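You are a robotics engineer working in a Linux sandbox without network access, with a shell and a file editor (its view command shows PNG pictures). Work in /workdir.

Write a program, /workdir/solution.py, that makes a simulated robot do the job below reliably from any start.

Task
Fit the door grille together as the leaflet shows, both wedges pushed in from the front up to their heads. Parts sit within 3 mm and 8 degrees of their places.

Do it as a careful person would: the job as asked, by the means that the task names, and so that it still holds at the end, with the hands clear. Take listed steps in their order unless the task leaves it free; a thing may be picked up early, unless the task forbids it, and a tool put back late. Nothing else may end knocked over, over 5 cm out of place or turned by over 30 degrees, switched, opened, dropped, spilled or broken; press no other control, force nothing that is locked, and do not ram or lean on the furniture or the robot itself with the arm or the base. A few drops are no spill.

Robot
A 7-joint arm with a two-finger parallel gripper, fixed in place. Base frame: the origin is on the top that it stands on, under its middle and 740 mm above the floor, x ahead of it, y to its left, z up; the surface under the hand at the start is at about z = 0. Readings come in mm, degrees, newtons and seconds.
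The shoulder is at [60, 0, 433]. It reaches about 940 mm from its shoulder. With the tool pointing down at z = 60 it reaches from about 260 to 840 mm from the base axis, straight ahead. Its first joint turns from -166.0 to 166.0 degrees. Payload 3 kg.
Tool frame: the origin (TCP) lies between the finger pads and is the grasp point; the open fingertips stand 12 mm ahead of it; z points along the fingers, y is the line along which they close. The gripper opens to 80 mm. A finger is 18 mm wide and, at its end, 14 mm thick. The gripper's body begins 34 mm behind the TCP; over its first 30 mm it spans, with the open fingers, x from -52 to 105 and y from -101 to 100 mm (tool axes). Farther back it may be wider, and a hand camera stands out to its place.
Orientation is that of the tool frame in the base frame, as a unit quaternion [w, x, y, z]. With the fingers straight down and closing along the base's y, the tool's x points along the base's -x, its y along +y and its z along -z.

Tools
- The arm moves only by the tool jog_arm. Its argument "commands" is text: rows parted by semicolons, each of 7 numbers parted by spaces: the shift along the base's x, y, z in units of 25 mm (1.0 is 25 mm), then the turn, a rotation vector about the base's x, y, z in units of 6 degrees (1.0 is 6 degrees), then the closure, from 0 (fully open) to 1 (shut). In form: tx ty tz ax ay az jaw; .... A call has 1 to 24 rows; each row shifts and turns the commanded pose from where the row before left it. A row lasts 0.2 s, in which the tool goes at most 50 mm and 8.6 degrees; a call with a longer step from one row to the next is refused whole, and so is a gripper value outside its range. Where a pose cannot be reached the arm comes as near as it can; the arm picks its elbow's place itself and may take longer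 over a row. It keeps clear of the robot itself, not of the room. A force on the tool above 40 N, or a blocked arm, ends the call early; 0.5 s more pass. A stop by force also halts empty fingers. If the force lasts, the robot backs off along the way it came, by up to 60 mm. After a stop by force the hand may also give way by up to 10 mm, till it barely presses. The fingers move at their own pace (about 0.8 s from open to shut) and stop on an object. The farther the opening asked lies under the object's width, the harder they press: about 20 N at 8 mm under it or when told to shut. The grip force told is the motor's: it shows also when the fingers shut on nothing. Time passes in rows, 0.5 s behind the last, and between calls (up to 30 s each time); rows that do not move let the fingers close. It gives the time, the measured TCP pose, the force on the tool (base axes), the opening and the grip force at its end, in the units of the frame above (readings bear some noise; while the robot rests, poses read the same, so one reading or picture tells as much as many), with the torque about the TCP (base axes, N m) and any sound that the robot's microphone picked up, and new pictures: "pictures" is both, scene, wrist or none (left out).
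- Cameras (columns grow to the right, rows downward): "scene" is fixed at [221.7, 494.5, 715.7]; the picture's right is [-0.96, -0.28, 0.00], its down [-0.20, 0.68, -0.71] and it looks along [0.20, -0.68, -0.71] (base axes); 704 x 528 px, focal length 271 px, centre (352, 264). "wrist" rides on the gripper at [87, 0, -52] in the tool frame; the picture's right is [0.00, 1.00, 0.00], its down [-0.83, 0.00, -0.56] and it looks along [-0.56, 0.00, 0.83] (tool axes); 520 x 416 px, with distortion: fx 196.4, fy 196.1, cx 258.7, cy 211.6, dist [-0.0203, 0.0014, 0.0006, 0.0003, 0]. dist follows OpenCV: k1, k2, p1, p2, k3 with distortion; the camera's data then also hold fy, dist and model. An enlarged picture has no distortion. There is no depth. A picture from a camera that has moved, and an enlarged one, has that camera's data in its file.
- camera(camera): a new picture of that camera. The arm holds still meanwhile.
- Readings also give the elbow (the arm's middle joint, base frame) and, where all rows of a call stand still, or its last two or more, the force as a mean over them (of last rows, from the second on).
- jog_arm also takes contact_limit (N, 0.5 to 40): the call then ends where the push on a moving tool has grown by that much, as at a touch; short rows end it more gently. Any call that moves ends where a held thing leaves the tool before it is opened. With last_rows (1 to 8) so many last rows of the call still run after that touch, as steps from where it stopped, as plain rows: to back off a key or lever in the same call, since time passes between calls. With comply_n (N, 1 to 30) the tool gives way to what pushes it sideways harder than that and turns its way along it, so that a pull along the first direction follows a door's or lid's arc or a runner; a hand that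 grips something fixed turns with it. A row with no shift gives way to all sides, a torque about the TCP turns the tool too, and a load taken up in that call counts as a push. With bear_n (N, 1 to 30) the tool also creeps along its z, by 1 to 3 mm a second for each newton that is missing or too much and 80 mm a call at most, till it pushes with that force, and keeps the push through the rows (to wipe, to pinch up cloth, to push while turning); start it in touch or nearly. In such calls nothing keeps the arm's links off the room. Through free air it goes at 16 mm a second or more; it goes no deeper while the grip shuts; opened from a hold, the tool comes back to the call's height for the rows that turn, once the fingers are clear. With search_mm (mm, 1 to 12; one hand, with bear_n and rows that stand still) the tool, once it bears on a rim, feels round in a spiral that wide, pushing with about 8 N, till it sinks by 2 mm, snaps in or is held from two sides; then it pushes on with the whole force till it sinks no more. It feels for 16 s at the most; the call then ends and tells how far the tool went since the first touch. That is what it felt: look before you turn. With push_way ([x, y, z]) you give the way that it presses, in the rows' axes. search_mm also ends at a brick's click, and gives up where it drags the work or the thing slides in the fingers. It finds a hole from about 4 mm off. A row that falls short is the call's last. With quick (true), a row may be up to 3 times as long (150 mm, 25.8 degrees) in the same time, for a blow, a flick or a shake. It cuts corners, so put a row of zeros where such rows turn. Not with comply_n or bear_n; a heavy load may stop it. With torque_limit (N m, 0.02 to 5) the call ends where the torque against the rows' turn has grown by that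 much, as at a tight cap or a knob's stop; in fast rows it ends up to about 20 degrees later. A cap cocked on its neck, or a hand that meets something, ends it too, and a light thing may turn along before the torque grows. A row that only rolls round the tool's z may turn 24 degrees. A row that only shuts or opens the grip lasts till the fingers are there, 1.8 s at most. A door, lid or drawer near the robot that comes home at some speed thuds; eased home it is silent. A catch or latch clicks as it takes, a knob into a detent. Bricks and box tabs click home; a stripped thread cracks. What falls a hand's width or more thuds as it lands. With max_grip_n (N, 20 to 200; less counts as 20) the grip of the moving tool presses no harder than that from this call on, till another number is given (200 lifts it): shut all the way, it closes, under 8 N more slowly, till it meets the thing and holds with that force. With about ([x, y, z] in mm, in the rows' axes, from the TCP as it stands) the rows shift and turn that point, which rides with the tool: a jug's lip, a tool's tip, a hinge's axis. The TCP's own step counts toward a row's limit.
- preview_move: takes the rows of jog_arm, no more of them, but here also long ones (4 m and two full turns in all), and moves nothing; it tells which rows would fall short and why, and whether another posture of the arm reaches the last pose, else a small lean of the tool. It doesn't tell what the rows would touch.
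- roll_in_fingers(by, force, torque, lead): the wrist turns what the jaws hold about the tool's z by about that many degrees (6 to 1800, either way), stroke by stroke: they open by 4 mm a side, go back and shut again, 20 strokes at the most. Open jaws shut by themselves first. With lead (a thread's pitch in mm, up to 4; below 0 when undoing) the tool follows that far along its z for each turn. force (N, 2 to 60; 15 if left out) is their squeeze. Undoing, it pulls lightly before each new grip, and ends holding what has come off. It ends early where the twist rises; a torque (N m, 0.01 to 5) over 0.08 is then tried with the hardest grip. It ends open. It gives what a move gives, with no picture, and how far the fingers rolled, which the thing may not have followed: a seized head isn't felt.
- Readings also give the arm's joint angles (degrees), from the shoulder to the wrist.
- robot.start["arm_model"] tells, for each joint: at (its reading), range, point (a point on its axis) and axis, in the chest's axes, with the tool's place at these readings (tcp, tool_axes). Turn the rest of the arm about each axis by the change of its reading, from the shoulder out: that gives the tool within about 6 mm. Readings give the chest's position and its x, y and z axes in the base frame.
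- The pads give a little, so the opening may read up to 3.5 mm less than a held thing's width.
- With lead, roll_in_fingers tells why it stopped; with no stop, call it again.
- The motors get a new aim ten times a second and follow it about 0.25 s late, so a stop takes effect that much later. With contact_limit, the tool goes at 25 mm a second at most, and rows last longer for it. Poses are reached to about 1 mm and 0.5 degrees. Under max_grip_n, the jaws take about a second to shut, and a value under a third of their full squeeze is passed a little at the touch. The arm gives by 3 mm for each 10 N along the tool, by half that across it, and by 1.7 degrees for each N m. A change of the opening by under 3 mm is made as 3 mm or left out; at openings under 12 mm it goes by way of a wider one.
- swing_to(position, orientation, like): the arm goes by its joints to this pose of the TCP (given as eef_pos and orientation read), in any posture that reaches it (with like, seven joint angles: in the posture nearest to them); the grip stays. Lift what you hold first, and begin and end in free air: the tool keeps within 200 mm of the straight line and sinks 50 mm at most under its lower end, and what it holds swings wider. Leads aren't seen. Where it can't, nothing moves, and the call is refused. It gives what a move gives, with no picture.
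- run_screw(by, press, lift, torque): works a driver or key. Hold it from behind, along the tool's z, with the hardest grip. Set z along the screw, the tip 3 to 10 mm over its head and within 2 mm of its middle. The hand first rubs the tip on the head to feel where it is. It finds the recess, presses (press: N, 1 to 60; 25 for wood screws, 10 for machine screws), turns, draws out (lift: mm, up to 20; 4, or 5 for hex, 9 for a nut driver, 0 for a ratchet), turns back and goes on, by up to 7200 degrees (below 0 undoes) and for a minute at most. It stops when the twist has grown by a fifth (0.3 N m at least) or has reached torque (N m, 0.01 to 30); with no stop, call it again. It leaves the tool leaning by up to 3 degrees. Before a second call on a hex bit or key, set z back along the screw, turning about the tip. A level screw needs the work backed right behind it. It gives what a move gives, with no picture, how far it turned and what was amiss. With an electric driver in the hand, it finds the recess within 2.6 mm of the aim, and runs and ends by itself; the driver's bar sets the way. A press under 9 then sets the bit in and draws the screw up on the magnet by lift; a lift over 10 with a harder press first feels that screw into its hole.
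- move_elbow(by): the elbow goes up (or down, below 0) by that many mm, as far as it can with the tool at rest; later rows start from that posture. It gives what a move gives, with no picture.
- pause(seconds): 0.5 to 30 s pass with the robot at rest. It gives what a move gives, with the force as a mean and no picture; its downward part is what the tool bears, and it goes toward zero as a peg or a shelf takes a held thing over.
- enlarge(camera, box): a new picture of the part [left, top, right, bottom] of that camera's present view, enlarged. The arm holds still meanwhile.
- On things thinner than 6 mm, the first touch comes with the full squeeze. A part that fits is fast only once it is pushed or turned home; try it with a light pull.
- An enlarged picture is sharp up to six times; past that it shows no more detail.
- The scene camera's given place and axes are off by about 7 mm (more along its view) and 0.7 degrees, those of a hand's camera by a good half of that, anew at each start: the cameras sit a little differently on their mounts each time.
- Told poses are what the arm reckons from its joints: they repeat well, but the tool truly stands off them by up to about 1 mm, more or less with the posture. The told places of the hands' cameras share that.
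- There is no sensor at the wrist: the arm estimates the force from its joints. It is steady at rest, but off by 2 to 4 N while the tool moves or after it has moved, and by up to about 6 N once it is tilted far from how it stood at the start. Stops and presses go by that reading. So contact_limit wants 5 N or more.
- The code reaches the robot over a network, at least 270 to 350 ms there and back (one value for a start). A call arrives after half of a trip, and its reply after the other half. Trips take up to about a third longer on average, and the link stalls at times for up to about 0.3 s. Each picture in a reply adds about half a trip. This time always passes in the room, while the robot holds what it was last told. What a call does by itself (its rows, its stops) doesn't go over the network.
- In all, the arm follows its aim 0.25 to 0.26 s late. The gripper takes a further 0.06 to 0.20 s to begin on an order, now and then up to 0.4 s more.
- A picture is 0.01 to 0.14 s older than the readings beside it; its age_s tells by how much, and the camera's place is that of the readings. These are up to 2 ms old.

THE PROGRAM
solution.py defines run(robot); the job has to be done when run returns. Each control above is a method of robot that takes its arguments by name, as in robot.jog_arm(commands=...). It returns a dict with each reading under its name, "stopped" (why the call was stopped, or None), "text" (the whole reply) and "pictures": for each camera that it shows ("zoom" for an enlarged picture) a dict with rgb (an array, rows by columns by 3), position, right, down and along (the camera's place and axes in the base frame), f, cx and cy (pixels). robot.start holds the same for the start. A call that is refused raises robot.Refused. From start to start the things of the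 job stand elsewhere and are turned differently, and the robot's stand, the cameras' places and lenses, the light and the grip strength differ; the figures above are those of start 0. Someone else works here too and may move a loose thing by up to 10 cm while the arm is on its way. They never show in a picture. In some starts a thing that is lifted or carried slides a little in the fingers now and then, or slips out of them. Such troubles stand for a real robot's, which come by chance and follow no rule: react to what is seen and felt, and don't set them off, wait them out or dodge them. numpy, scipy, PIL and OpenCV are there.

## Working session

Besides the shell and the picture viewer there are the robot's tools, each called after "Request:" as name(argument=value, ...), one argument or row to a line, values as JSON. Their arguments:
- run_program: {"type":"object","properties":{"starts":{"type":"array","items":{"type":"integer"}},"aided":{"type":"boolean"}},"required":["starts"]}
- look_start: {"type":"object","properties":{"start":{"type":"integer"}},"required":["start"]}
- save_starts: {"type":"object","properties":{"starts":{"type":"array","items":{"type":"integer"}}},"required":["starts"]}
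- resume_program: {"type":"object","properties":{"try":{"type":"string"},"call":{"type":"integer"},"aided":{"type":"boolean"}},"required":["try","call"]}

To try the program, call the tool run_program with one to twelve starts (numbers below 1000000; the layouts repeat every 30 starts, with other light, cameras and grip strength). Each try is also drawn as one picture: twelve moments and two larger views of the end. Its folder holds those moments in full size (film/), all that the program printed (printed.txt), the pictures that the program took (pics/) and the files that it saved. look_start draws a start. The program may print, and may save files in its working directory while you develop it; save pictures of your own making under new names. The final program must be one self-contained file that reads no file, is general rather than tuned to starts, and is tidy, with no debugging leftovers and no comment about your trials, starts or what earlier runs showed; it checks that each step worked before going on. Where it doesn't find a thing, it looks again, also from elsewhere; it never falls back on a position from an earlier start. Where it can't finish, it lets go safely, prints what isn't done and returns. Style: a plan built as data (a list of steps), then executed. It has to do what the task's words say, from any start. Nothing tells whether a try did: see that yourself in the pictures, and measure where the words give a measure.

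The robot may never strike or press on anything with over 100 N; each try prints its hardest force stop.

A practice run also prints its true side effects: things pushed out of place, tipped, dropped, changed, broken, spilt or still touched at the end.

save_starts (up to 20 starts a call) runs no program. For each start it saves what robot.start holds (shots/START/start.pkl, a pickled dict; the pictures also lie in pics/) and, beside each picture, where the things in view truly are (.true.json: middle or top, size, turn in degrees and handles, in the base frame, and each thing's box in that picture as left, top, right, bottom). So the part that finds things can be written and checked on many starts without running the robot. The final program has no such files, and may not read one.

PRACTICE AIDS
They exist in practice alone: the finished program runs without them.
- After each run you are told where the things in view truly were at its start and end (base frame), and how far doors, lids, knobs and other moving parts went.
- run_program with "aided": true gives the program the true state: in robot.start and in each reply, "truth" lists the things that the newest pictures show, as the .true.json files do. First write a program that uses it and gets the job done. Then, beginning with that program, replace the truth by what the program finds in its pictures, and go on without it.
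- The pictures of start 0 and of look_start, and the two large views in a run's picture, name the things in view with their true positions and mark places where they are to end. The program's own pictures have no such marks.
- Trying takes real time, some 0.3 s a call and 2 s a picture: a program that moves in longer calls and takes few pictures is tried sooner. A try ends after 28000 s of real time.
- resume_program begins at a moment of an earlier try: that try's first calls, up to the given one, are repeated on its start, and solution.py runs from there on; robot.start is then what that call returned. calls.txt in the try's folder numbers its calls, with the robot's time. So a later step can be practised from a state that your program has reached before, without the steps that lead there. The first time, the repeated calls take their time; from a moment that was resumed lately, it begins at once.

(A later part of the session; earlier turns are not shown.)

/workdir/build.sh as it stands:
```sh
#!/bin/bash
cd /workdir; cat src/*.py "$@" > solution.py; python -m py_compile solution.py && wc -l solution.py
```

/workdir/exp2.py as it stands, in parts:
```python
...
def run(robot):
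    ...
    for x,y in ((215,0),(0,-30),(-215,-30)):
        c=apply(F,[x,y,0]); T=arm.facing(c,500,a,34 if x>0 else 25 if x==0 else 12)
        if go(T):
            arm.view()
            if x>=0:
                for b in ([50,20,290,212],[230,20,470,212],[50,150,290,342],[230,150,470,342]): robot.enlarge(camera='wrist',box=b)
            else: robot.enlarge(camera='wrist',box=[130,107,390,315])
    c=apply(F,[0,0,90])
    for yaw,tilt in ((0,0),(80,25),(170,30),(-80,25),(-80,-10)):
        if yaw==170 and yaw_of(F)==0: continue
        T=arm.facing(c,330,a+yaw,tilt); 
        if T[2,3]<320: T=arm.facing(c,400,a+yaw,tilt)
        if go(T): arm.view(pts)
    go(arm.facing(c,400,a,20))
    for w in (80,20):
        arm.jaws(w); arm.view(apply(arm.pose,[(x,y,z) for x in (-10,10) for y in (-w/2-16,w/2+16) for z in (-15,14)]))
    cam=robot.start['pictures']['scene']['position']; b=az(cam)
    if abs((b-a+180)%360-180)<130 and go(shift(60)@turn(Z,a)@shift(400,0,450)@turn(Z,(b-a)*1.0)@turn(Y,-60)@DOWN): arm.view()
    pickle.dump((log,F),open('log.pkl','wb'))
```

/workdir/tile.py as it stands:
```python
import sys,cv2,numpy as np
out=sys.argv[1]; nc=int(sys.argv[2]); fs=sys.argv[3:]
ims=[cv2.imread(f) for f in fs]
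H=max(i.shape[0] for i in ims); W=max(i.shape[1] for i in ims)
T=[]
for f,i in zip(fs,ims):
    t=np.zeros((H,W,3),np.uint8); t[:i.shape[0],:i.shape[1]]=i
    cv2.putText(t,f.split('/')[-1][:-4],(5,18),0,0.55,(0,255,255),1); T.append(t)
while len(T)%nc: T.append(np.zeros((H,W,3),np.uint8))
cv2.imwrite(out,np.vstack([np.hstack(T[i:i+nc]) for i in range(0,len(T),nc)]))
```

Request:
run_program(
  starts=[0,2,3,5,6,7,9,11,14,15,16,18],
  aided=true,
)

```text
start 0: the program crashed; ended at 4 s after 3 calls; force stops 0; side effects: none; picture: runs/010_start0/film.png
truly, at the start (base frame, mm): twisted picket middle [815.0, 10.0, 95.0], turned 180.0 degrees; ball finial middle [476.0, -41.0, 21.0], turned 157.0 degrees; beaded picket middle [705.0, 10.0, 95.0], turned -180.0 degrees; bud finial middle [239.0, 275.0, 22.0], turned -32.0 degrees; twisted picket middle [760.0, 10.0, 95.0], turned 180.0 degrees; ball finial middle [270.0, 67.0, 21.0], turned 71.0 degrees; copper ring middle [790.0, 170.0, 29.0], turned 180.0 degrees; copper ring middle [790.0, 110.0, 29.0], turned 180.0 degrees; copper ring middle [710.0, 170.0, 29.0], turned 180.0 degrees; copper ring middle [710.0, 110.0, 29.0], turned 180.0 degrees; slotted rail middle [449.0, 153.0, 16.0], turned 179.0 degrees; cap rail middle [470.0, 207.0, 16.0], turned 180.0 degrees; brass wedge middle [301.0, 255.0, 10.0], turned 179.0 degrees; brass wedge middle [190.0, 153.0, 10.0], turned -168.0 degrees; leaflet middle [570.0, -242.0, 133.0], turned 179.0 degrees
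truly, at the end (base frame, mm): twisted picket middle [815.0, 10.0, 95.0], turned 180.0 degrees; ball finial middle [476.0, -41.0, 21.0], turned 157.0 degrees; beaded picket middle [705.0, 10.0, 95.0], turned -180.0 degrees; bud finial middle [239.0, 275.0, 22.0], turned -32.0 degrees; twisted picket middle [760.0, 10.0, 95.0], turned 180.0 degrees; ball finial middle [270.0, 67.0, 21.0], turned 71.0 degrees; copper ring middle [790.0, 170.0, 29.0], turned 180.0 degrees; copper ring middle [790.0, 110.0, 29.0], turned 180.0 degrees; copper ring middle [710.0, 170.0, 29.0], turned 180.0 degrees; copper ring middle [710.0, 110.0, 29.0], turned 180.0 degrees; slotted rail middle [449.0, 153.0, 16.0], turned 179.0 degrees; cap rail middle [470.0, 207.0, 16.0], turned 180.0 degrees; brass wedge middle [301.0, 255.0, 10.0], turned 179.0 degrees; brass wedge middle [190.0, 153.0, 10.0], turned -168.0 degrees
Traceback (most recent call last):
  File "solution.py", line 639, in run
    a=az(arm.pose[:3,3]); go(shift(60)@turn(Z,a)@shift(380,0,520)@turn(Y,15)@DOWN); arm.view()
                                                                                    ~~~~~~~~^^
  File "solution.py", line 630, in view
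    before=arm.pose; v=v0(p); log.append((before,v.told,arm.joints,arm.width)); return v
                       ~~^^^
  File "solution.py", line 609, in view
    self.note(reply)
    ~~~~~~~~~^^^^^^^
  File "solution.py", line 569, in note
    self.pose = shift(*reply["eef_pos"])
                       ~~~~~^^^^^^^^^^^
KeyError: 'eef_pos'

start 2: the program crashed; ended at 4 s after 3 calls; force stops 0; side effects: none; picture: runs/010_start2/film.png
truly, at the start (base frame, mm): twisted picket middle [815.0, -190.0, 95.0], turned 180.0 degrees; ball finial middle [535.0, -258.0, 21.0], turned -45.0 degrees; beaded picket middle [705.0, -190.0, 95.0], turned -180.0 degrees; bud finial middle [286.0, -76.0, 22.0], turned -146.0 degrees; twisted picket middle [760.0, -190.0, 95.0], turned 180.0 degrees; ball finial middle [367.0, -284.0, 21.0], turned 134.0 degrees; copper ring middle [790.0, -30.0, 29.0], turned 180.0 degrees; copper ring middle [790.0, -90.0, 29.0], turned 180.0 degrees; copper ring middle [710.0, -30.0, 29.0], turned 180.0 degrees; copper ring middle [710.0, -90.0, 29.0], turned 180.0 degrees; slotted rail middle [483.0, -88.0, 11.0], turned 178.0 degrees; cap rail middle [470.0, 7.0, 16.0], turned 180.0 degrees; brass wedge middle [417.0, 69.0, 10.0], turned -42.0 degrees; brass wedge middle [208.0, -76.0, 10.0], turned 164.0 degrees; leaflet middle [539.0, -423.0, 133.0], turned -179.0 degrees; dust mask middle [-5.0, -440.0, 32.0], turned 171.0 degrees
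truly, at the end (base frame, mm): twisted picket middle [815.0, -190.0, 95.0], turned 180.0 degrees; ball finial middle [535.0, -258.0, 21.0], turned -45.0 degrees; beaded picket middle [705.0, -190.0, 95.0], turned -180.0 degrees; bud finial middle [286.0, -76.0, 22.0], turned -146.0 degrees; twisted picket middle [760.0, -190.0, 95.0], turned 180.0 degrees; ball finial middle [367.0, -284.0, 21.0], turned 134.0 degrees; copper ring middle [790.0, -30.0, 29.0], turned 180.0 degrees; copper ring middle [790.0, -90.0, 29.0], turned 180.0 degrees; copper ring middle [710.0, -30.0, 29.0], turned 180.0 degrees; copper ring middle [710.0, -90.0, 29.0], turned 180.0 degrees; slotted rail middle [483.0, -88.0, 11.0], turned 178.0 degrees; cap rail middle [470.0, 7.0, 16.0], turned 180.0 degrees; brass wedge middle [417.0, 69.0, 10.0], turned -42.0 degrees; brass wedge middle [208.0, -76.0, 10.0], turned 164.0 degrees
Traceback (most recent call last):
  File "solution.py", line 639, in run
    a=az(arm.pose[:3,3]); go(shift(60)@turn(Z,a)@shift(380,0,520)@turn(Y,15)@DOWN); arm.view()
                                                                                    ~~~~~~~~^^
  File "solution.py", line 630, in view
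    before=arm.pose; v=v0(p); log.append((before,v.told,arm.joints,arm.width)); return v
                       ~~^^^
  File "solution.py", line 609, in view
    self.note(reply)
    ~~~~~~~~~^^^^^^^
  File "solution.py", line 569, in note
    self.pose = shift(*reply["eef_pos"])
                       ~~~~~^^^^^^^^^^^
KeyError: 'eef_pos'

start 3: the program crashed; ended at 5 s after 3 calls; force stops 0; side effects: none; picture: runs/010_start3/film.png
truly, at the start (base frame, mm): twisted picket middle [10.0, -815.0, 95.0], turned 90.0 degrees; ball finial middle [96.0, -269.0, 21.0], turned 143.0 degrees; beaded picket middle [10.0, -705.0, 95.0], turned 90.0 degrees; bud finial middle [-10.0, -392.0, 22.0], turned 40.0 degrees; twisted picket middle [10.0, -760.0, 95.0], turned 90.0 degrees; ball finial middle [-22.0, -296.0, 21.0], turned -168.0 degrees; copper ring middle [170.0, -790.0, 29.0], turned 90.0 degrees; copper ring middle [110.0, -790.0, 29.0], turned 90.0 degrees; copper ring middle [170.0, -710.0, 29.0], turned 90.0 degrees; copper ring middle [110.0, -710.0, 29.0], turned 90.0 degrees; slotted rail middle [128.0, -447.0, 16.0], turned 88.0 degrees; cap rail middle [207.0, -470.0, 16.0], turned 90.0 degrees; brass wedge middle [222.0, -220.0, 10.0], turned 99.0 degrees; brass wedge middle [236.0, -271.0, 10.0], turned 59.0 degrees; leaflet middle [-242.0, -528.0, 133.0], turned 97.0 degrees
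truly, at the end (base frame, mm): twisted picket middle [10.0, -815.0, 95.0], turned 90.0 degrees; ball finial middle [96.0, -269.0, 21.0], turned 143.0 degrees; beaded picket middle [10.0, -705.0, 95.0], turned 90.0 degrees; bud finial middle [-10.0, -392.0, 22.0], turned 40.0 degrees; twisted picket middle [10.0, -760.0, 95.0], turned 90.0 degrees; ball finial middle [-22.0, -296.0, 21.0], turned -168.0 degrees; copper ring middle [170.0, -790.0, 29.0], turned 90.0 degrees; copper ring middle [110.0, -790.0, 29.0], turned 90.0 degrees; copper ring middle [170.0, -710.0, 29.0], turned 90.0 degrees; copper ring middle [110.0, -710.0, 29.0], turned 90.0 degrees; slotted rail middle [128.0, -447.0, 16.0], turned 88.0 degrees; cap rail middle [207.0, -470.0, 16.0], turned 90.0 degrees; brass wedge middle [222.0, -220.0, 10.0], turned 99.0 degrees; brass wedge middle [236.0, -271.0, 10.0], turned 59.0 degrees
Traceback (most recent call last):
  File "solution.py", line 639, in run
    a=az(arm.pose[:3,3]); go(shift(60)@turn(Z,a)@shift(380,0,520)@turn(Y,15)@DOWN); arm.view()
                                                                                    ~~~~~~~~^^
  File "solution.py", line 630, in view
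    before=arm.pose; v=v0(p); log.append((before,v.told,arm.joints,arm.width)); return v
                       ~~^^^
  File "solution.py", line 609, in view
    self.note(reply)
    ~~~~~~~~~^^^^^^^
  File "solution.py", line 569, in note
    self.pose = shift(*reply["eef_pos"])
                       ~~~~~^^^^^^^^^^^
KeyError: 'eef_pos'

start 5: the program crashed; ended at 4 s after 3 calls; force stops 0; side effects: none; picture: runs/010_start5/film.png
truly, at the start (base frame, mm): twisted picket middle [442.0, -711.0, 95.0], turned 135.0 degrees; ball finial middle [150.0, -516.0, 21.0], turned -57.0 degrees; beaded picket middle [364.0, -633.0, 95.0], turned 135.0 degrees; bud finial middle [52.0, -292.0, 22.0], turned 74.0 degrees; twisted picket middle [403.0, -672.0, 95.0], turned 135.0 degrees; ball finial middle [192.0, -117.0, 21.0], turned -92.0 degrees; copper ring middle [537.0, -580.0, 29.0], turned 135.0 degrees; copper ring middle [495.0, -622.0, 29.0], turned 135.0 degrees; copper ring middle [481.0, -523.0, 29.0], turned 135.0 degrees; copper ring middle [438.0, -566.0, 29.0], turned 135.0 degrees; slotted rail middle [303.0, -387.0, 16.0], turned 139.0 degrees; cap rail middle [337.0, -327.0, 16.0], turned 135.0 degrees; brass wedge middle [161.0, -191.0, 10.0], turned 109.0 degrees; brass wedge middle [172.0, -77.0, 10.0], turned 144.0 degrees
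truly, at the end (base frame, mm): twisted picket middle [442.0, -711.0, 95.0], turned 135.0 degrees; ball finial middle [150.0, -516.0, 21.0], turned -57.0 degrees; beaded picket middle [364.0, -633.0, 95.0], turned 135.0 degrees; bud finial middle [52.0, -292.0, 22.0], turned 74.0 degrees; twisted picket middle [403.0, -672.0, 95.0], turned 135.0 degrees; ball finial middle [192.0, -117.0, 21.0], turned -92.0 degrees; copper ring middle [537.0, -580.0, 29.0], turned 135.0 degrees; copper ring middle [495.0, -622.0, 29.0], turned 135.0 degrees; copper ring middle [481.0, -523.0, 29.0], turned 135.0 degrees; copper ring middle [438.0, -566.0, 29.0], turned 135.0 degrees; slotted rail middle [303.0, -387.0, 16.0], turned 139.0 degrees; cap rail middle [337.0, -327.0, 16.0], turned 135.0 degrees; brass wedge middle [161.0, -191.0, 10.0], turned 109.0 degrees; brass wedge middle [172.0, -77.0, 10.0], turned 144.0 degrees
Traceback (most recent call last):
  File "solution.py", line 639, in run
    a=az(arm.pose[:3,3]); go(shift(60)@turn(Z,a)@shift(380,0,520)@turn(Y,15)@DOWN); arm.view()
                                                                                    ~~~~~~~~^^
  File "solution.py", line 630, in view
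    before=arm.pose; v=v0(p); log.append((before,v.told,arm.joints,arm.width)); return v
                       ~~^^^
  File "solution.py", line 609, in view
    self.note(reply)
    ~~~~~~~~~^^^^^^^
  File "solution.py", line 569, in note
    self.pose = shift(*reply["eef_pos"])
                       ~~~~~^^^^^^^^^^^
KeyError: 'eef_pos'

start 6: the program crashed; ended at 3 s after 3 calls; force stops 0; side effects: none; picture: runs/010_start6/film.png
truly, at the start (base frame, mm): twisted picket middle [815.0, 10.0, 95.0], turned 180.0 degrees; ball finial middle [466.0, -28.0, 21.0], turned 75.0 degrees; beaded picket middle [705.0, 10.0, 95.0], turned -180.0 degrees; bud finial middle [333.0, 283.0, 22.0], turned 76.0 degrees; twisted picket middle [760.0, 10.0, 95.0], turned 180.0 degrees; ball finial middle [265.0, 70.0, 21.0], turned -158.0 degrees; copper ring middle [790.0, 170.0, 29.0], turned 180.0 degrees; copper ring middle [790.0, 110.0, 29.0], turned 180.0 degrees; copper ring middle [710.0, 170.0, 29.0], turned 180.0 degrees; copper ring middle [710.0, 110.0, 29.0], turned 180.0 degrees; slotted rail middle [484.0, 116.0, 11.0], turned -180.0 degrees; cap rail middle [470.0, 207.0, 16.0], turned 180.0 degrees; brass wedge middle [217.0, 105.0, 10.0], turned 173.0 degrees; brass wedge middle [223.0, 227.0, 10.0], turned 156.0 degrees
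truly, at the end (base frame, mm): twisted picket middle [815.0, 10.0, 95.0], turned 180.0 degrees; ball finial middle [466.0, -28.0, 21.0], turned 75.0 degrees; beaded picket middle [705.0, 10.0, 95.0], turned -180.0 degrees; bud finial middle [333.0, 283.0, 22.0], turned 76.0 degrees; twisted picket middle [760.0, 10.0, 95.0], turned 180.0 degrees; ball finial middle [265.0, 70.0, 21.0], turned -158.0 degrees; copper ring middle [790.0, 170.0, 29.0], turned 180.0 degrees; copper ring middle [790.0, 110.0, 29.0], turned 180.0 degrees; copper ring middle [710.0, 170.0, 29.0], turned 180.0 degrees; copper ring middle [710.0, 110.0, 29.0], turned 180.0 degrees; slotted rail middle [484.0, 116.0, 11.0], turned -180.0 degrees; cap rail middle [470.0, 207.0, 16.0], turned 180.0 degrees; brass wedge middle [217.0, 105.0, 10.0], turned 173.0 degrees; brass wedge middle [223.0, 227.0, 10.0], turned 156.0 degrees
Traceback (most recent call last):
  File "solution.py", line 639, in run
    a=az(arm.pose[:3,3]); go(shift(60)@turn(Z,a)@shift(380,0,520)@turn(Y,15)@DOWN); arm.view()
                                                                                    ~~~~~~~~^^
  File "solution.py", line 630, in view
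    before=arm.pose; v=v0(p); log.append((before,v.told,arm.joints,arm.width)); return v
                       ~~^^^
  File "solution.py", line 609, in view
    self.note(reply)
    ~~~~~~~~~^^^^^^^
  File "solution.py", line 569, in note
    self.pose = shift(*reply["eef_pos"])
                       ~~~~~^^^^^^^^^^^
KeyError: 'eef_pos'

start 7: the program crashed; ended at 3 s after 3 calls; force stops 0; side effects: none; picture: runs/010_start7/film.png
truly, at the start (base frame, mm): twisted picket middle [815.0, 10.0, 95.0], turned 180.0 degrees; ball finial middle [469.0, -10.0, 21.0], turned -39.0 degrees; beaded picket middle [705.0, 10.0, 95.0], turned -180.0 degrees; bud finial middle [274.0, 19.0, 22.0], turned -63.0 degrees; twisted picket middle [760.0, 10.0, 95.0], turned 180.0 degrees; ball finial middle [176.0, 7.0, 21.0], turned 178.0 degrees; copper ring middle [790.0, 170.0, 29.0], turned 180.0 degrees; copper ring middle [790.0, 110.0, 29.0], turned 180.0 degrees; copper ring middle [710.0, 170.0, 29.0], turned 180.0 degrees; copper ring middle [710.0, 110.0, 29.0], turned 180.0 degrees; slotted rail middle [414.0, 117.0, 11.0], turned -179.0 degrees; cap rail middle [470.0, 207.0, 16.0], turned 180.0 degrees; brass wedge middle [309.0, 203.0, 10.0], turned 148.0 degrees; brass wedge middle [199.0, 196.0, 10.0], turned -174.0 degrees; leaflet middle [585.0, -186.0, 133.0], turned 175.0 degrees
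truly, at the end (base frame, mm): twisted picket middle [815.0, 10.0, 95.0], turned 180.0 degrees; ball finial middle [469.0, -10.0, 21.0], turned -39.0 degrees; beaded picket middle [705.0, 10.0, 95.0], turned -180.0 degrees; bud finial middle [274.0, 19.0, 22.0], turned -63.0 degrees; twisted picket middle [760.0, 10.0, 95.0], turned 180.0 degrees; ball finial middle [176.0, 7.0, 21.0], turned 178.0 degrees; copper ring middle [790.0, 170.0, 29.0], turned 180.0 degrees; copper ring middle [790.0, 110.0, 29.0], turned 180.0 degrees; copper ring middle [710.0, 170.0, 29.0], turned 180.0 degrees; copper ring middle [710.0, 110.0, 29.0], turned 180.0 degrees; slotted rail middle [414.0, 117.0, 11.0], turned -179.0 degrees; cap rail middle [470.0, 207.0, 16.0], turned 180.0 degrees; brass wedge middle [309.0, 203.0, 10.0], turned 148.0 degrees; brass wedge middle [199.0, 196.0, 10.0], turned -174.0 degrees
Traceback (most recent call last):
  File "solution.py", line 639, in run
    a=az(arm.pose[:3,3]); go(shift(60)@turn(Z,a)@shift(380,0,520)@turn(Y,15)@DOWN); arm.view()
                                                                                    ~~~~~~~~^^
  File "solution.py", line 630, in view
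    before=arm.pose; v=v0(p); log.append((before,v.told,arm.joints,arm.width)); return v
                       ~~^^^
  File "solution.py", line 609, in view
    self.note(reply)
    ~~~~~~~~~^^^^^^^
  File "solution.py", line 569, in note
    self.pose = shift(*reply["eef_pos"])
                       ~~~~~^^^^^^^^^^^
KeyError: 'eef_pos'

start 9: the program crashed; ended at 5 s after 3 calls; force stops 0; side effects: none; picture: runs/010_start9/film.png
truly, at the start (base frame, mm): twisted picket middle [513.0, -640.0, 95.0], turned 135.0 degrees; ball finial middle [423.0, -154.0, 21.0], turned -145.0 degrees; beaded picket middle [435.0, -562.0, 95.0], turned 135.0 degrees; bud finial middle [277.0, -67.0, 22.0], turned -84.0 degrees; twisted picket middle [474.0, -601.0, 95.0], turned 135.0 degrees; ball finial middle [50.0, -277.0, 21.0], turned -30.0 degrees; copper ring middle [608.0, -509.0, 29.0], turned 135.0 degrees; copper ring middle [566.0, -551.0, 29.0], turned 135.0 degrees; copper ring middle [552.0, -452.0, 29.0], turned 135.0 degrees; copper ring middle [509.0, -495.0, 29.0], turned 135.0 degrees; slotted rail middle [353.0, -338.0, 10.0], turned 134.0 degrees; cap rail middle [408.0, -257.0, 16.0], turned 135.0 degrees; brass wedge middle [355.0, -127.0, 10.0], turned -12.0 degrees; brass wedge middle [207.0, -169.0, 10.0], turned 112.0 degrees; leaflet middle [21.0, -487.0, 133.0], turned 130.0 degrees
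truly, at the end (base frame, mm): twisted picket middle [513.0, -640.0, 95.0], turned 135.0 degrees; ball finial middle [423.0, -154.0, 21.0], turned -145.0 degrees; beaded picket middle [435.0, -562.0, 95.0], turned 135.0 degrees; bud finial middle [277.0, -67.0, 22.0], turned -84.0 degrees; twisted picket middle [474.0, -601.0, 95.0], turned 135.0 degrees; ball finial middle [50.0, -277.0, 21.0], turned -30.0 degrees; copper ring middle [608.0, -509.0, 29.0], turned 135.0 degrees; copper ring middle [566.0, -551.0, 29.0], turned 135.0 degrees; copper ring middle [552.0, -452.0, 29.0], turned 135.0 degrees; copper ring middle [509.0, -495.0, 29.0], turned 135.0 degrees; slotted rail middle [353.0, -338.0, 10.0], turned 134.0 degrees; cap rail middle [408.0, -257.0, 16.0], turned 135.0 degrees; brass wedge middle [355.0, -127.0, 10.0], turned -12.0 degrees; brass wedge middle [207.0, -169.0, 10.0], turned 112.0 degrees
Traceback (most recent call last):
  File "solution.py", line 639, in run
    a=az(arm.pose[:3,3]); go(shift(60)@turn(Z,a)@shift(380,0,520)@turn(Y,15)@DOWN); arm.view()
                                                                                    ~~~~~~~~^^
  File "solution.py", line 630, in view
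    before=arm.pose; v=v0(p); log.append((before,v.told,arm.joints,arm.width)); return v
                       ~~^^^
  File "solution.py", line 609, in view
    self.note(reply)
    ~~~~~~~~~^^^^^^^
  File "solution.py", line 569, in note
    self.pose = shift(*reply["eef_pos"])
                       ~~~~~^^^^^^^^^^^
KeyError: 'eef_pos'

start 11: the program crashed; ended at 5 s after 3 calls; force stops 0; side effects: none; picture: runs/010_start11/film.png
truly, at the start (base frame, mm): twisted picket middle [442.0, -710.0, 95.0], turned 135.0 degrees; ball finial middle [200.0, -212.0, 21.0], turned 120.0 degrees; beaded picket middle [364.0, -633.0, 95.0], turned 135.0 degrees; bud finial middle [21.0, -332.0, 22.0], turned 124.0 degrees; twisted picket middle [403.0, -672.0, 95.0], turned 135.0 degrees; ball finial middle [23.0, -395.0, 21.0], turned -98.0 degrees; copper ring middle [538.0, -580.0, 29.0], turned 135.0 degrees; copper ring middle [495.0, -622.0, 29.0], turned 135.0 degrees; copper ring middle [481.0, -523.0, 29.0], turned 135.0 degrees; copper ring middle [439.0, -566.0, 29.0], turned 135.0 degrees; slotted rail middle [276.0, -368.0, 16.0], turned 145.0 degrees; cap rail middle [337.0, -327.0, 16.0], turned 135.0 degrees; brass wedge middle [166.0, -177.0, 10.0], turned 122.0 degrees; brass wedge middle [21.0, -189.0, 10.0], turned 152.0 degrees; leaflet middle [2.0, -621.0, 133.0], turned 141.0 degrees
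truly, at the end (base frame, mm): twisted picket middle [442.0, -710.0, 95.0], turned 135.0 degrees; ball finial middle [200.0, -212.0, 21.0], turned 120.0 degrees; beaded picket middle [364.0, -633.0, 95.0], turned 135.0 degrees; bud finial middle [21.0, -332.0, 22.0], turned 124.0 degrees; twisted picket middle [403.0, -672.0, 95.0], turned 135.0 degrees; ball finial middle [23.0, -395.0, 21.0], turned -98.0 degrees; copper ring middle [538.0, -580.0, 29.0], turned 135.0 degrees; copper ring middle [495.0, -622.0, 29.0], turned 135.0 degrees; copper ring middle [481.0, -523.0, 29.0], turned 135.0 degrees; copper ring middle [439.0, -566.0, 29.0], turned 135.0 degrees; slotted rail middle [276.0, -368.0, 16.0], turned 145.0 degrees; cap rail middle [337.0, -327.0, 16.0], turned 135.0 degrees; brass wedge middle [166.0, -177.0, 10.0], turned 122.0 degrees; brass wedge middle [21.0, -189.0, 10.0], turned 152.0 degrees
Traceback (most recent call last):
  File "solution.py", line 639, in run
    a=az(arm.pose[:3,3]); go(shift(60)@turn(Z,a)@shift(380,0,520)@turn(Y,15)@DOWN); arm.view()
                                                                                    ~~~~~~~~^^
  File "solution.py", line 630, in view
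    before=arm.pose; v=v0(p); log.append((before,v.told,arm.joints,arm.width)); return v
                       ~~^^^
  File "solution.py", line 609, in view
    self.note(reply)
    ~~~~~~~~~^^^^^^^
  File "solution.py", line 569, in note
    self.pose = shift(*reply["eef_pos"])
                       ~~~~~^^^^^^^^^^^
KeyError: 'eef_pos'

start 14: the program crashed; ended at 5 s after 3 calls; force stops 0; side effects: none; picture: runs/010_start14/film.png
truly, at the start (base frame, mm): twisted picket middle [640.0, 513.0, 95.0], turned -135.0 degrees; ball finial middle [372.0, 219.0, 21.0], turned -3.0 degrees; beaded picket middle [562.0, 435.0, 95.0], turned -135.0 degrees; bud finial middle [334.0, 135.0, 22.0], turned -62.0 degrees; twisted picket middle [601.0, 474.0, 95.0], turned -135.0 degrees; ball finial middle [210.0, 102.0, 21.0], turned 85.0 degrees; copper ring middle [509.0, 608.0, 29.0], turned -135.0 degrees; copper ring middle [552.0, 566.0, 29.0], turned -135.0 degrees; copper ring middle [453.0, 551.0, 29.0], turned -135.0 degrees; copper ring middle [495.0, 509.0, 29.0], turned -135.0 degrees; slotted rail middle [294.0, 341.0, 16.0], turned -131.0 degrees; cap rail middle [257.0, 408.0, 16.0], turned -135.0 degrees; brass wedge middle [119.0, 278.0, 10.0], turned -171.0 degrees; brass wedge middle [167.0, 146.0, 10.0], turned -98.0 degrees
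truly, at the end (base frame, mm): twisted picket middle [640.0, 513.0, 95.0], turned -135.0 degrees; ball finial middle [372.0, 219.0, 21.0], turned -3.0 degrees; beaded picket middle [562.0, 435.0, 95.0], turned -135.0 degrees; bud finial middle [334.0, 135.0, 22.0], turned -62.0 degrees; twisted picket middle [601.0, 474.0, 95.0], turned -135.0 degrees; ball finial middle [210.0, 102.0, 21.0], turned 85.0 degrees; copper ring middle [509.0, 608.0, 29.0], turned -135.0 degrees; copper ring middle [552.0, 566.0, 29.0], turned -135.0 degrees; copper ring middle [453.0, 551.0, 29.0], turned -135.0 degrees; copper ring middle [495.0, 509.0, 29.0], turned -135.0 degrees; slotted rail middle [294.0, 341.0, 16.0], turned -131.0 degrees; cap rail middle [257.0, 408.0, 16.0], turned -135.0 degrees; brass wedge middle [119.0, 278.0, 10.0], turned -171.0 degrees; brass wedge middle [167.0, 146.0, 10.0], turned -98.0 degrees
Traceback (most recent call last):
  File "solution.py", line 639, in run
    a=az(arm.pose[:3,3]); go(shift(60)@turn(Z,a)@shift(380,0,520)@turn(Y,15)@DOWN); arm.view()
                                                                                    ~~~~~~~~^^
  File "solution.py", line 630, in view
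    before=arm.pose; v=v0(p); log.append((before,v.told,arm.joints,arm.width)); return v
                       ~~^^^
  File "solution.py", line 609, in view
    self.note(reply)
    ~~~~~~~~~^^^^^^^
  File "solution.py", line 569, in note
    self.pose = shift(*reply["eef_pos"])
                       ~~~~~^^^^^^^^^^^
KeyError: 'eef_pos'

start 15: the program crashed; ended at 4 s after 3 calls; force stops 0; side effects: none; picture: runs/010_start15/film.png
truly, at the start (base frame, mm): twisted picket middle [815.0, 10.0, 95.0], turned 180.0 degrees; ball finial middle [232.0, -86.0, 21.0], turned -44.0 degrees; beaded picket middle [705.0, 10.0, 95.0], turned -180.0 degrees; bud finial middle [489.0, -74.0, 22.0], turned -44.0 degrees; twisted picket middle [760.0, 10.0, 95.0], turned 180.0 degrees; ball finial middle [379.0, -61.0, 21.0], turned -36.0 degrees; copper ring middle [790.0, 170.0, 29.0], turned 180.0 degrees; copper ring middle [790.0, 110.0, 29.0], turned 180.0 degrees; copper ring middle [710.0, 170.0, 29.0], turned 180.0 degrees; copper ring middle [710.0, 110.0, 29.0], turned 180.0 degrees; slotted rail middle [399.0, 126.0, 15.0], turned -176.0 degrees; cap rail middle [470.0, 207.0, 16.0], turned 180.0 degrees; brass wedge middle [237.0, 252.0, 10.0], turned 143.0 degrees; brass wedge middle [218.0, 159.0, 10.0], turned 162.0 degrees
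truly, at the end (base frame, mm): twisted picket middle [815.0, 10.0, 95.0], turned 180.0 degrees; ball finial middle [232.0, -86.0, 21.0], turned -44.0 degrees; beaded picket middle [705.0, 10.0, 95.0], turned -180.0 degrees; bud finial middle [489.0, -74.0, 22.0], turned -44.0 degrees; twisted picket middle [760.0, 10.0, 95.0], turned 180.0 degrees; ball finial middle [379.0, -61.0, 21.0], turned -36.0 degrees; copper ring middle [790.0, 170.0, 29.0], turned 180.0 degrees; copper ring middle [790.0, 110.0, 29.0], turned 180.0 degrees; copper ring middle [710.0, 170.0, 29.0], turned 180.0 degrees; copper ring middle [710.0, 110.0, 29.0], turned 180.0 degrees; slotted rail middle [399.0, 126.0, 15.0], turned -176.0 degrees; cap rail middle [470.0, 207.0, 16.0], turned 180.0 degrees; brass wedge middle [237.0, 252.0, 10.0], turned 143.0 degrees; brass wedge middle [218.0, 159.0, 10.0], turned 162.0 degrees
Traceback (most recent call last):
  File "solution.py", line 639, in run
    a=az(arm.pose[:3,3]); go(shift(60)@turn(Z,a)@shift(380,0,520)@turn(Y,15)@DOWN); arm.view()
                                                                                    ~~~~~~~~^^
  File "solution.py", line 630, in view
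    before=arm.pose; v=v0(p); log.append((before,v.told,arm.joints,arm.width)); return v
                       ~~^^^
  File "solution.py", line 609, in view
    self.note(reply)
    ~~~~~~~~~^^^^^^^
  File "solution.py", line 569, in note
    self.pose = shift(*reply["eef_pos"])
                       ~~~~~^^^^^^^^^^^
KeyError: 'eef_pos'

start 16: the program crashed; ended at 4 s after 3 calls; force stops 0; side effects: none; picture: runs/010_start16/film.png
truly, at the start (base frame, mm): twisted picket middle [442.0, -710.0, 95.0], turned 135.0 degrees; ball finial middle [315.0, -212.0, 21.0], turned -65.0 degrees; beaded picket middle [364.0, -633.0, 95.0], turned 135.0 degrees; bud finial middle [103.0, -420.0, 22.0], turned 10.0 degrees; twisted picket middle [403.0, -672.0, 95.0], turned 135.0 degrees; ball finial middle [212.0, -129.0, 21.0], turned 31.0 degrees; copper ring middle [538.0, -580.0, 29.0], turned 135.0 degrees; copper ring middle [495.0, -622.0, 29.0], turned 135.0 degrees; copper ring middle [481.0, -523.0, 29.0], turned 135.0 degrees; copper ring middle [439.0, -566.0, 29.0], turned 135.0 degrees; slotted rail middle [234.0, -353.0, 10.0], turned 141.0 degrees; cap rail middle [334.0, -330.0, 16.0], turned 137.0 degrees; brass wedge middle [39.0, -223.0, 10.0], turned 107.0 degrees; brass wedge middle [148.0, -216.0, 10.0], turned 105.0 degrees
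truly, at the end (base frame, mm): twisted picket middle [442.0, -710.0, 95.0], turned 135.0 degrees; ball finial middle [315.0, -212.0, 21.0], turned -65.0 degrees; beaded picket middle [364.0, -633.0, 95.0], turned 135.0 degrees; bud finial middle [103.0, -420.0, 22.0], turned 10.0 degrees; twisted picket middle [403.0, -672.0, 95.0], turned 135.0 degrees; ball finial middle [212.0, -129.0, 21.0], turned 31.0 degrees; copper ring middle [538.0, -580.0, 29.0], turned 135.0 degrees; copper ring middle [495.0, -622.0, 29.0], turned 135.0 degrees; copper ring middle [481.0, -523.0, 29.0], turned 135.0 degrees; copper ring middle [439.0, -566.0, 29.0], turned 135.0 degrees; slotted rail middle [234.0, -353.0, 10.0], turned 141.0 degrees; cap rail middle [334.0, -330.0, 16.0], turned 137.0 degrees; brass wedge middle [39.0, -223.0, 10.0], turned 107.0 degrees; brass wedge middle [148.0, -216.0, 10.0], turned 105.0 degrees
Traceback (most recent call last):
  File "solution.py", line 639, in run
    a=az(arm.pose[:3,3]); go(shift(60)@turn(Z,a)@shift(380,0,520)@turn(Y,15)@DOWN); arm.view()
                                                                                    ~~~~~~~~^^
  File "solution.py", line 630, in view
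    before=arm.pose; v=v0(p); log.append((before,v.told,arm.joints,arm.width)); return v
                       ~~^^^
  File "solution.py", line 609, in view
    self.note(reply)
    ~~~~~~~~~^^^^^^^
  File "solution.py", line 569, in note
    self.pose = shift(*reply["eef_pos"])
                       ~~~~~^^^^^^^^^^^
KeyError: 'eef_pos'

start 18: the program crashed; ended at 5 s after 3 calls; force stops 0; side effects: none; picture: runs/010_start18/film.png
truly, at the start (base frame, mm): twisted picket middle [442.0, -710.0, 95.0], turned 135.0 degrees; ball finial middle [119.0, -453.0, 21.0], turned -141.0 degrees; beaded picket middle [364.0, -633.0, 95.0], turned 135.0 degrees; bud finial middle [10.0, -301.0, 22.0], turned 110.0 degrees; twisted picket middle [403.0, -672.0, 95.0], turned 135.0 degrees; ball finial middle [113.0, -211.0, 21.0], turned -107.0 degrees; copper ring middle [538.0, -580.0, 29.0], turned 135.0 degrees; copper ring middle [495.0, -622.0, 29.0], turned 135.0 degrees; copper ring middle [481.0, -523.0, 29.0], turned 135.0 degrees; copper ring middle [439.0, -566.0, 29.0], turned 135.0 degrees; slotted rail middle [292.0, -372.0, 16.0], turned 135.0 degrees; cap rail middle [334.0, -332.0, 16.0], turned 133.0 degrees; brass wedge middle [242.0, -204.0, 10.0], turned 103.0 degrees; brass wedge middle [34.0, -158.0, 10.0], turned 104.0 degrees; leaflet middle [8.0, -592.0, 133.0], turned 149.0 degrees
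truly, at the end (base frame, mm): twisted picket middle [442.0, -710.0, 95.0], turned 135.0 degrees; ball finial middle [119.0, -453.0, 21.0], turned -141.0 degrees; beaded picket middle [364.0, -633.0, 95.0], turned 135.0 degrees; bud finial middle [10.0, -301.0, 22.0], turned 110.0 degrees; twisted picket middle [403.0, -672.0, 95.0], turned 135.0 degrees; ball finial middle [113.0, -211.0, 21.0], turned -107.0 degrees; copper ring middle [538.0, -580.0, 29.0], turned 135.0 degrees; copper ring middle [495.0, -622.0, 29.0], turned 135.0 degrees; copper ring middle [481.0, -523.0, 29.0], turned 135.0 degrees; copper ring middle [439.0, -566.0, 29.0], turned 135.0 degrees; slotted rail middle [292.0, -372.0, 16.0], turned 135.0 degrees; cap rail middle [334.0, -332.0, 16.0], turned 133.0 degrees; brass wedge middle [242.0, -204.0, 10.0], turned 103.0 degrees; brass wedge middle [34.0, -158.0, 10.0], turned 104.0 degrees
Traceback (most recent call last):
  File "solution.py", line 639, in run
    a=az(arm.pose[:3,3]); go(shift(60)@turn(Z,a)@shift(380,0,520)@turn(Y,15)@DOWN); arm.view()
                                                                                    ~~~~~~~~^^
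  File "solution.py", line 630, in view
    before=arm.pose; v=v0(p); log.append((before,v.told,arm.joints,arm.width)); return v
                       ~~^^^
  File "solution.py", line 609, in view
    self.note(reply)
    ~~~~~~~~~^^^^^^^
  File "solution.py", line 569, in note
    self.pose = shift(*reply["eef_pos"])
                       ~~~~~^^^^^^^^^^^
KeyError: 'eef_pos'
```

```bash
cd /workdir; ls runs; ls runs/010_start0 runs/010_start0/pics | grep -v json
```

```text
002_start0
003_start0
004_start0
005_start0
006_start0
007_start0
008_start0
009_start0
009_start3
009_start5
009_start8
010_start0
010_start11
010_start14
010_start15
010_start16
010_start18
010_start2
010_start3
010_start5
010_start6
010_start7
010_start9
runs/010_start0:
calls.txt
film
film.png
pics
printed.txt
solution.py

runs/010_start0/pics:
000_scene.png
000_wrist.png
003_wrist.png
```

```bash
cd /workdir; rm -rf runs/010_*; sed -i '/^        self.note(reply)$/d' src/e_arm.py; grep -n "note(" src/e_arm.py; ./build.sh exp2.py
```

```text
18:        self.note(robot.start)
23:    def note(self, reply):
35:        return all(self.note(self.robot.jog_arm(commands=";".join(rows[i:i + 24]), pictures="none", **options))
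51:        return self.note(reply)
658 solution.py
```

Request:
run_program(
  starts=[16],
  aided=true,
)

```text
start 16: the program ran to its end; ended at 43 s after 38 calls; force stops 0; side effects: none; picture: runs/011_start16/film.png
truly, at the start (base frame, mm): twisted picket middle [442.0, -710.0, 95.0], turned 135.0 degrees; ball finial middle [315.0, -212.0, 21.0], turned -65.0 degrees; beaded picket middle [364.0, -633.0, 95.0], turned 135.0 degrees; bud finial middle [103.0, -420.0, 22.0], turned 10.0 degrees; twisted picket middle [403.0, -672.0, 95.0], turned 135.0 degrees; ball finial middle [212.0, -129.0, 21.0], turned 31.0 degrees; copper ring middle [538.0, -580.0, 29.0], turned 135.0 degrees; copper ring middle [495.0, -622.0, 29.0], turned 135.0 degrees; copper ring middle [481.0, -523.0, 29.0], turned 135.0 degrees; copper ring middle [439.0, -566.0, 29.0], turned 135.0 degrees; slotted rail middle [234.0, -353.0, 10.0], turned 141.0 degrees; cap rail middle [334.0, -330.0, 16.0], turned 137.0 degrees; brass wedge middle [39.0, -223.0, 10.0], turned 107.0 degrees; brass wedge middle [148.0, -216.0, 10.0], turned 105.0 degrees
truly, at the end (base frame, mm): twisted picket middle [442.0, -710.0, 95.0], turned 135.0 degrees; ball finial middle [315.0, -212.0, 21.0], turned -65.0 degrees; beaded picket middle [364.0, -633.0, 95.0], turned 135.0 degrees; bud finial middle [103.0, -420.0, 22.0], turned 10.0 degrees; twisted picket middle [403.0, -672.0, 95.0], turned 135.0 degrees; ball finial middle [212.0, -129.0, 21.0], turned 31.0 degrees; copper ring middle [538.0, -580.0, 29.0], turned 135.0 degrees; copper ring middle [495.0, -622.0, 29.0], turned 135.0 degrees; copper ring middle [481.0, -523.0, 29.0], turned 135.0 degrees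; copper ring middle [439.0, -566.0, 29.0], turned 135.0 degrees; slotted rail middle [234.0, -353.0, 10.0], turned 141.0 degrees; cap rail middle [334.0, -330.0, 16.0], turned 137.0 degrees; brass wedge middle [39.0, -223.0, 10.0], turned 107.0 degrees; brass wedge middle [148.0, -216.0, 10.0], turned 105.0 degrees; leaflet middle [-15.0, -565.0, 133.0], turned 151.0 degrees
noik
noik
```

```bash
cd /workdir; ls runs/011_start16 runs/011_start16/pics | grep -v "zoom.json\|wrist.json" | tr '\n' ' '; python tile.py pics/t.png 5 $(ls runs/011_start16/pics/*.png | grep -v 000_scene); python -c "
import cv2; im=cv2.imread('/workdir/pics/t.png'); cv2.imwrite('/workdir/pics/t.png',cv2.resize(im,None,fx=.75,fy=.75,interpolation=cv2.INTER_AREA))"
```

```text
runs/011_start16: calls.txt film film.png log.pkl pics printed.txt solution.py  runs/011_start16/pics: 000_scene.json 000_scene.png 000_wrist.png 003_wrist.png 007_wrist.png 008_zoom.png 009_zoom.png 010_zoom.png 011_zoom.png 015_wrist.png 016_zoom.png 017_zoom.png 018_zoom.png 019_zoom.png 023_wrist.png 024_zoom.png 027_zoom.png 031_zoom.png 035_zoom.png 039_zoom.png 042_zoom.png 045_zoom.png 
```

View /workdir/pics/t.png

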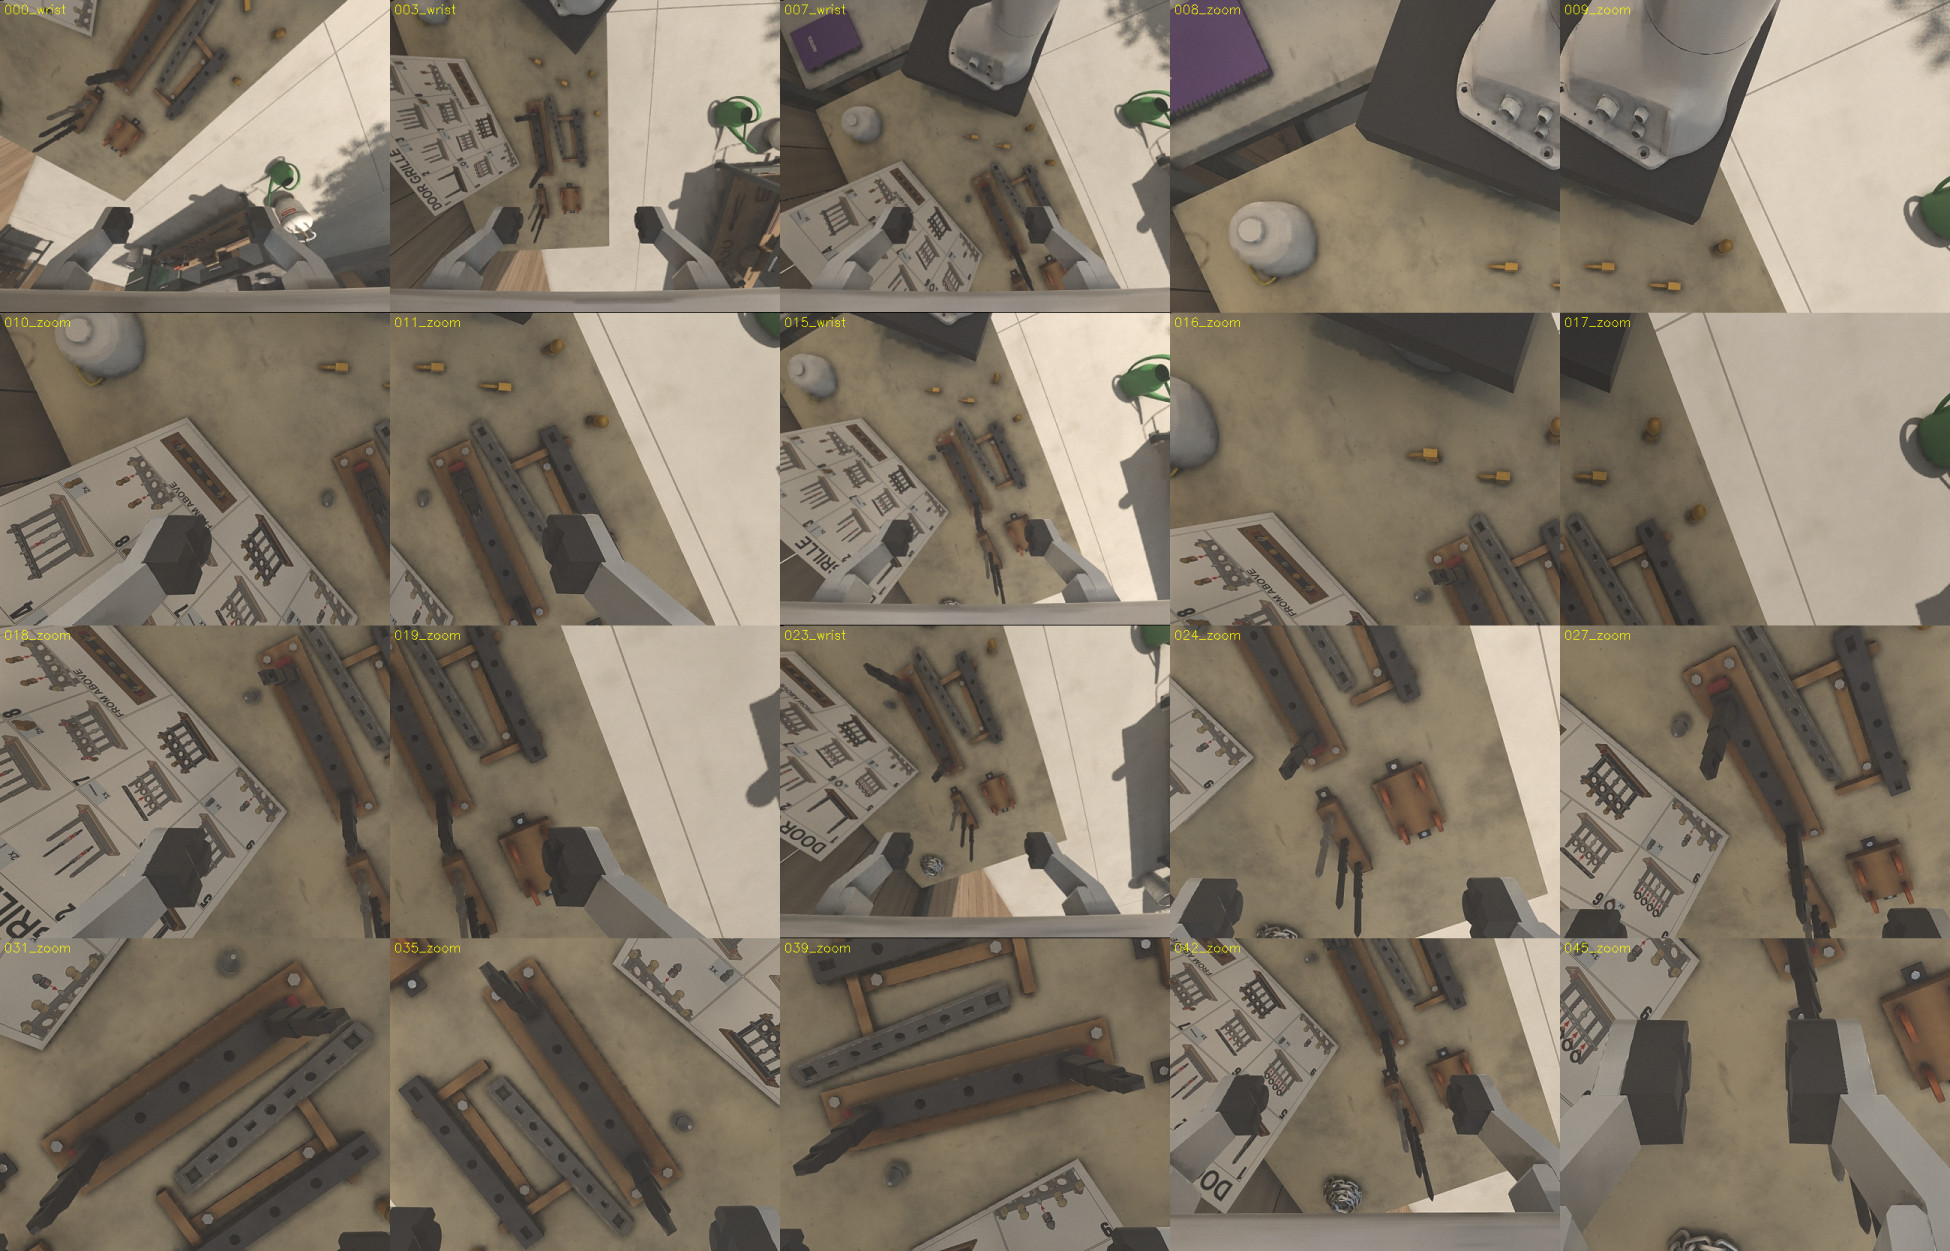

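```bash
cd /workdir; sed -i 's/shift(400,0,450)@turn(Z,(b-a)\*1.0)@turn(Y,-60)@DOWN/shift(480,0,520)@turn(Y,-60)@DOWN/; s/(170,30)/(150,30)/' exp2.py; ./build.sh exp2.py
```

```text
658 solution.py
```

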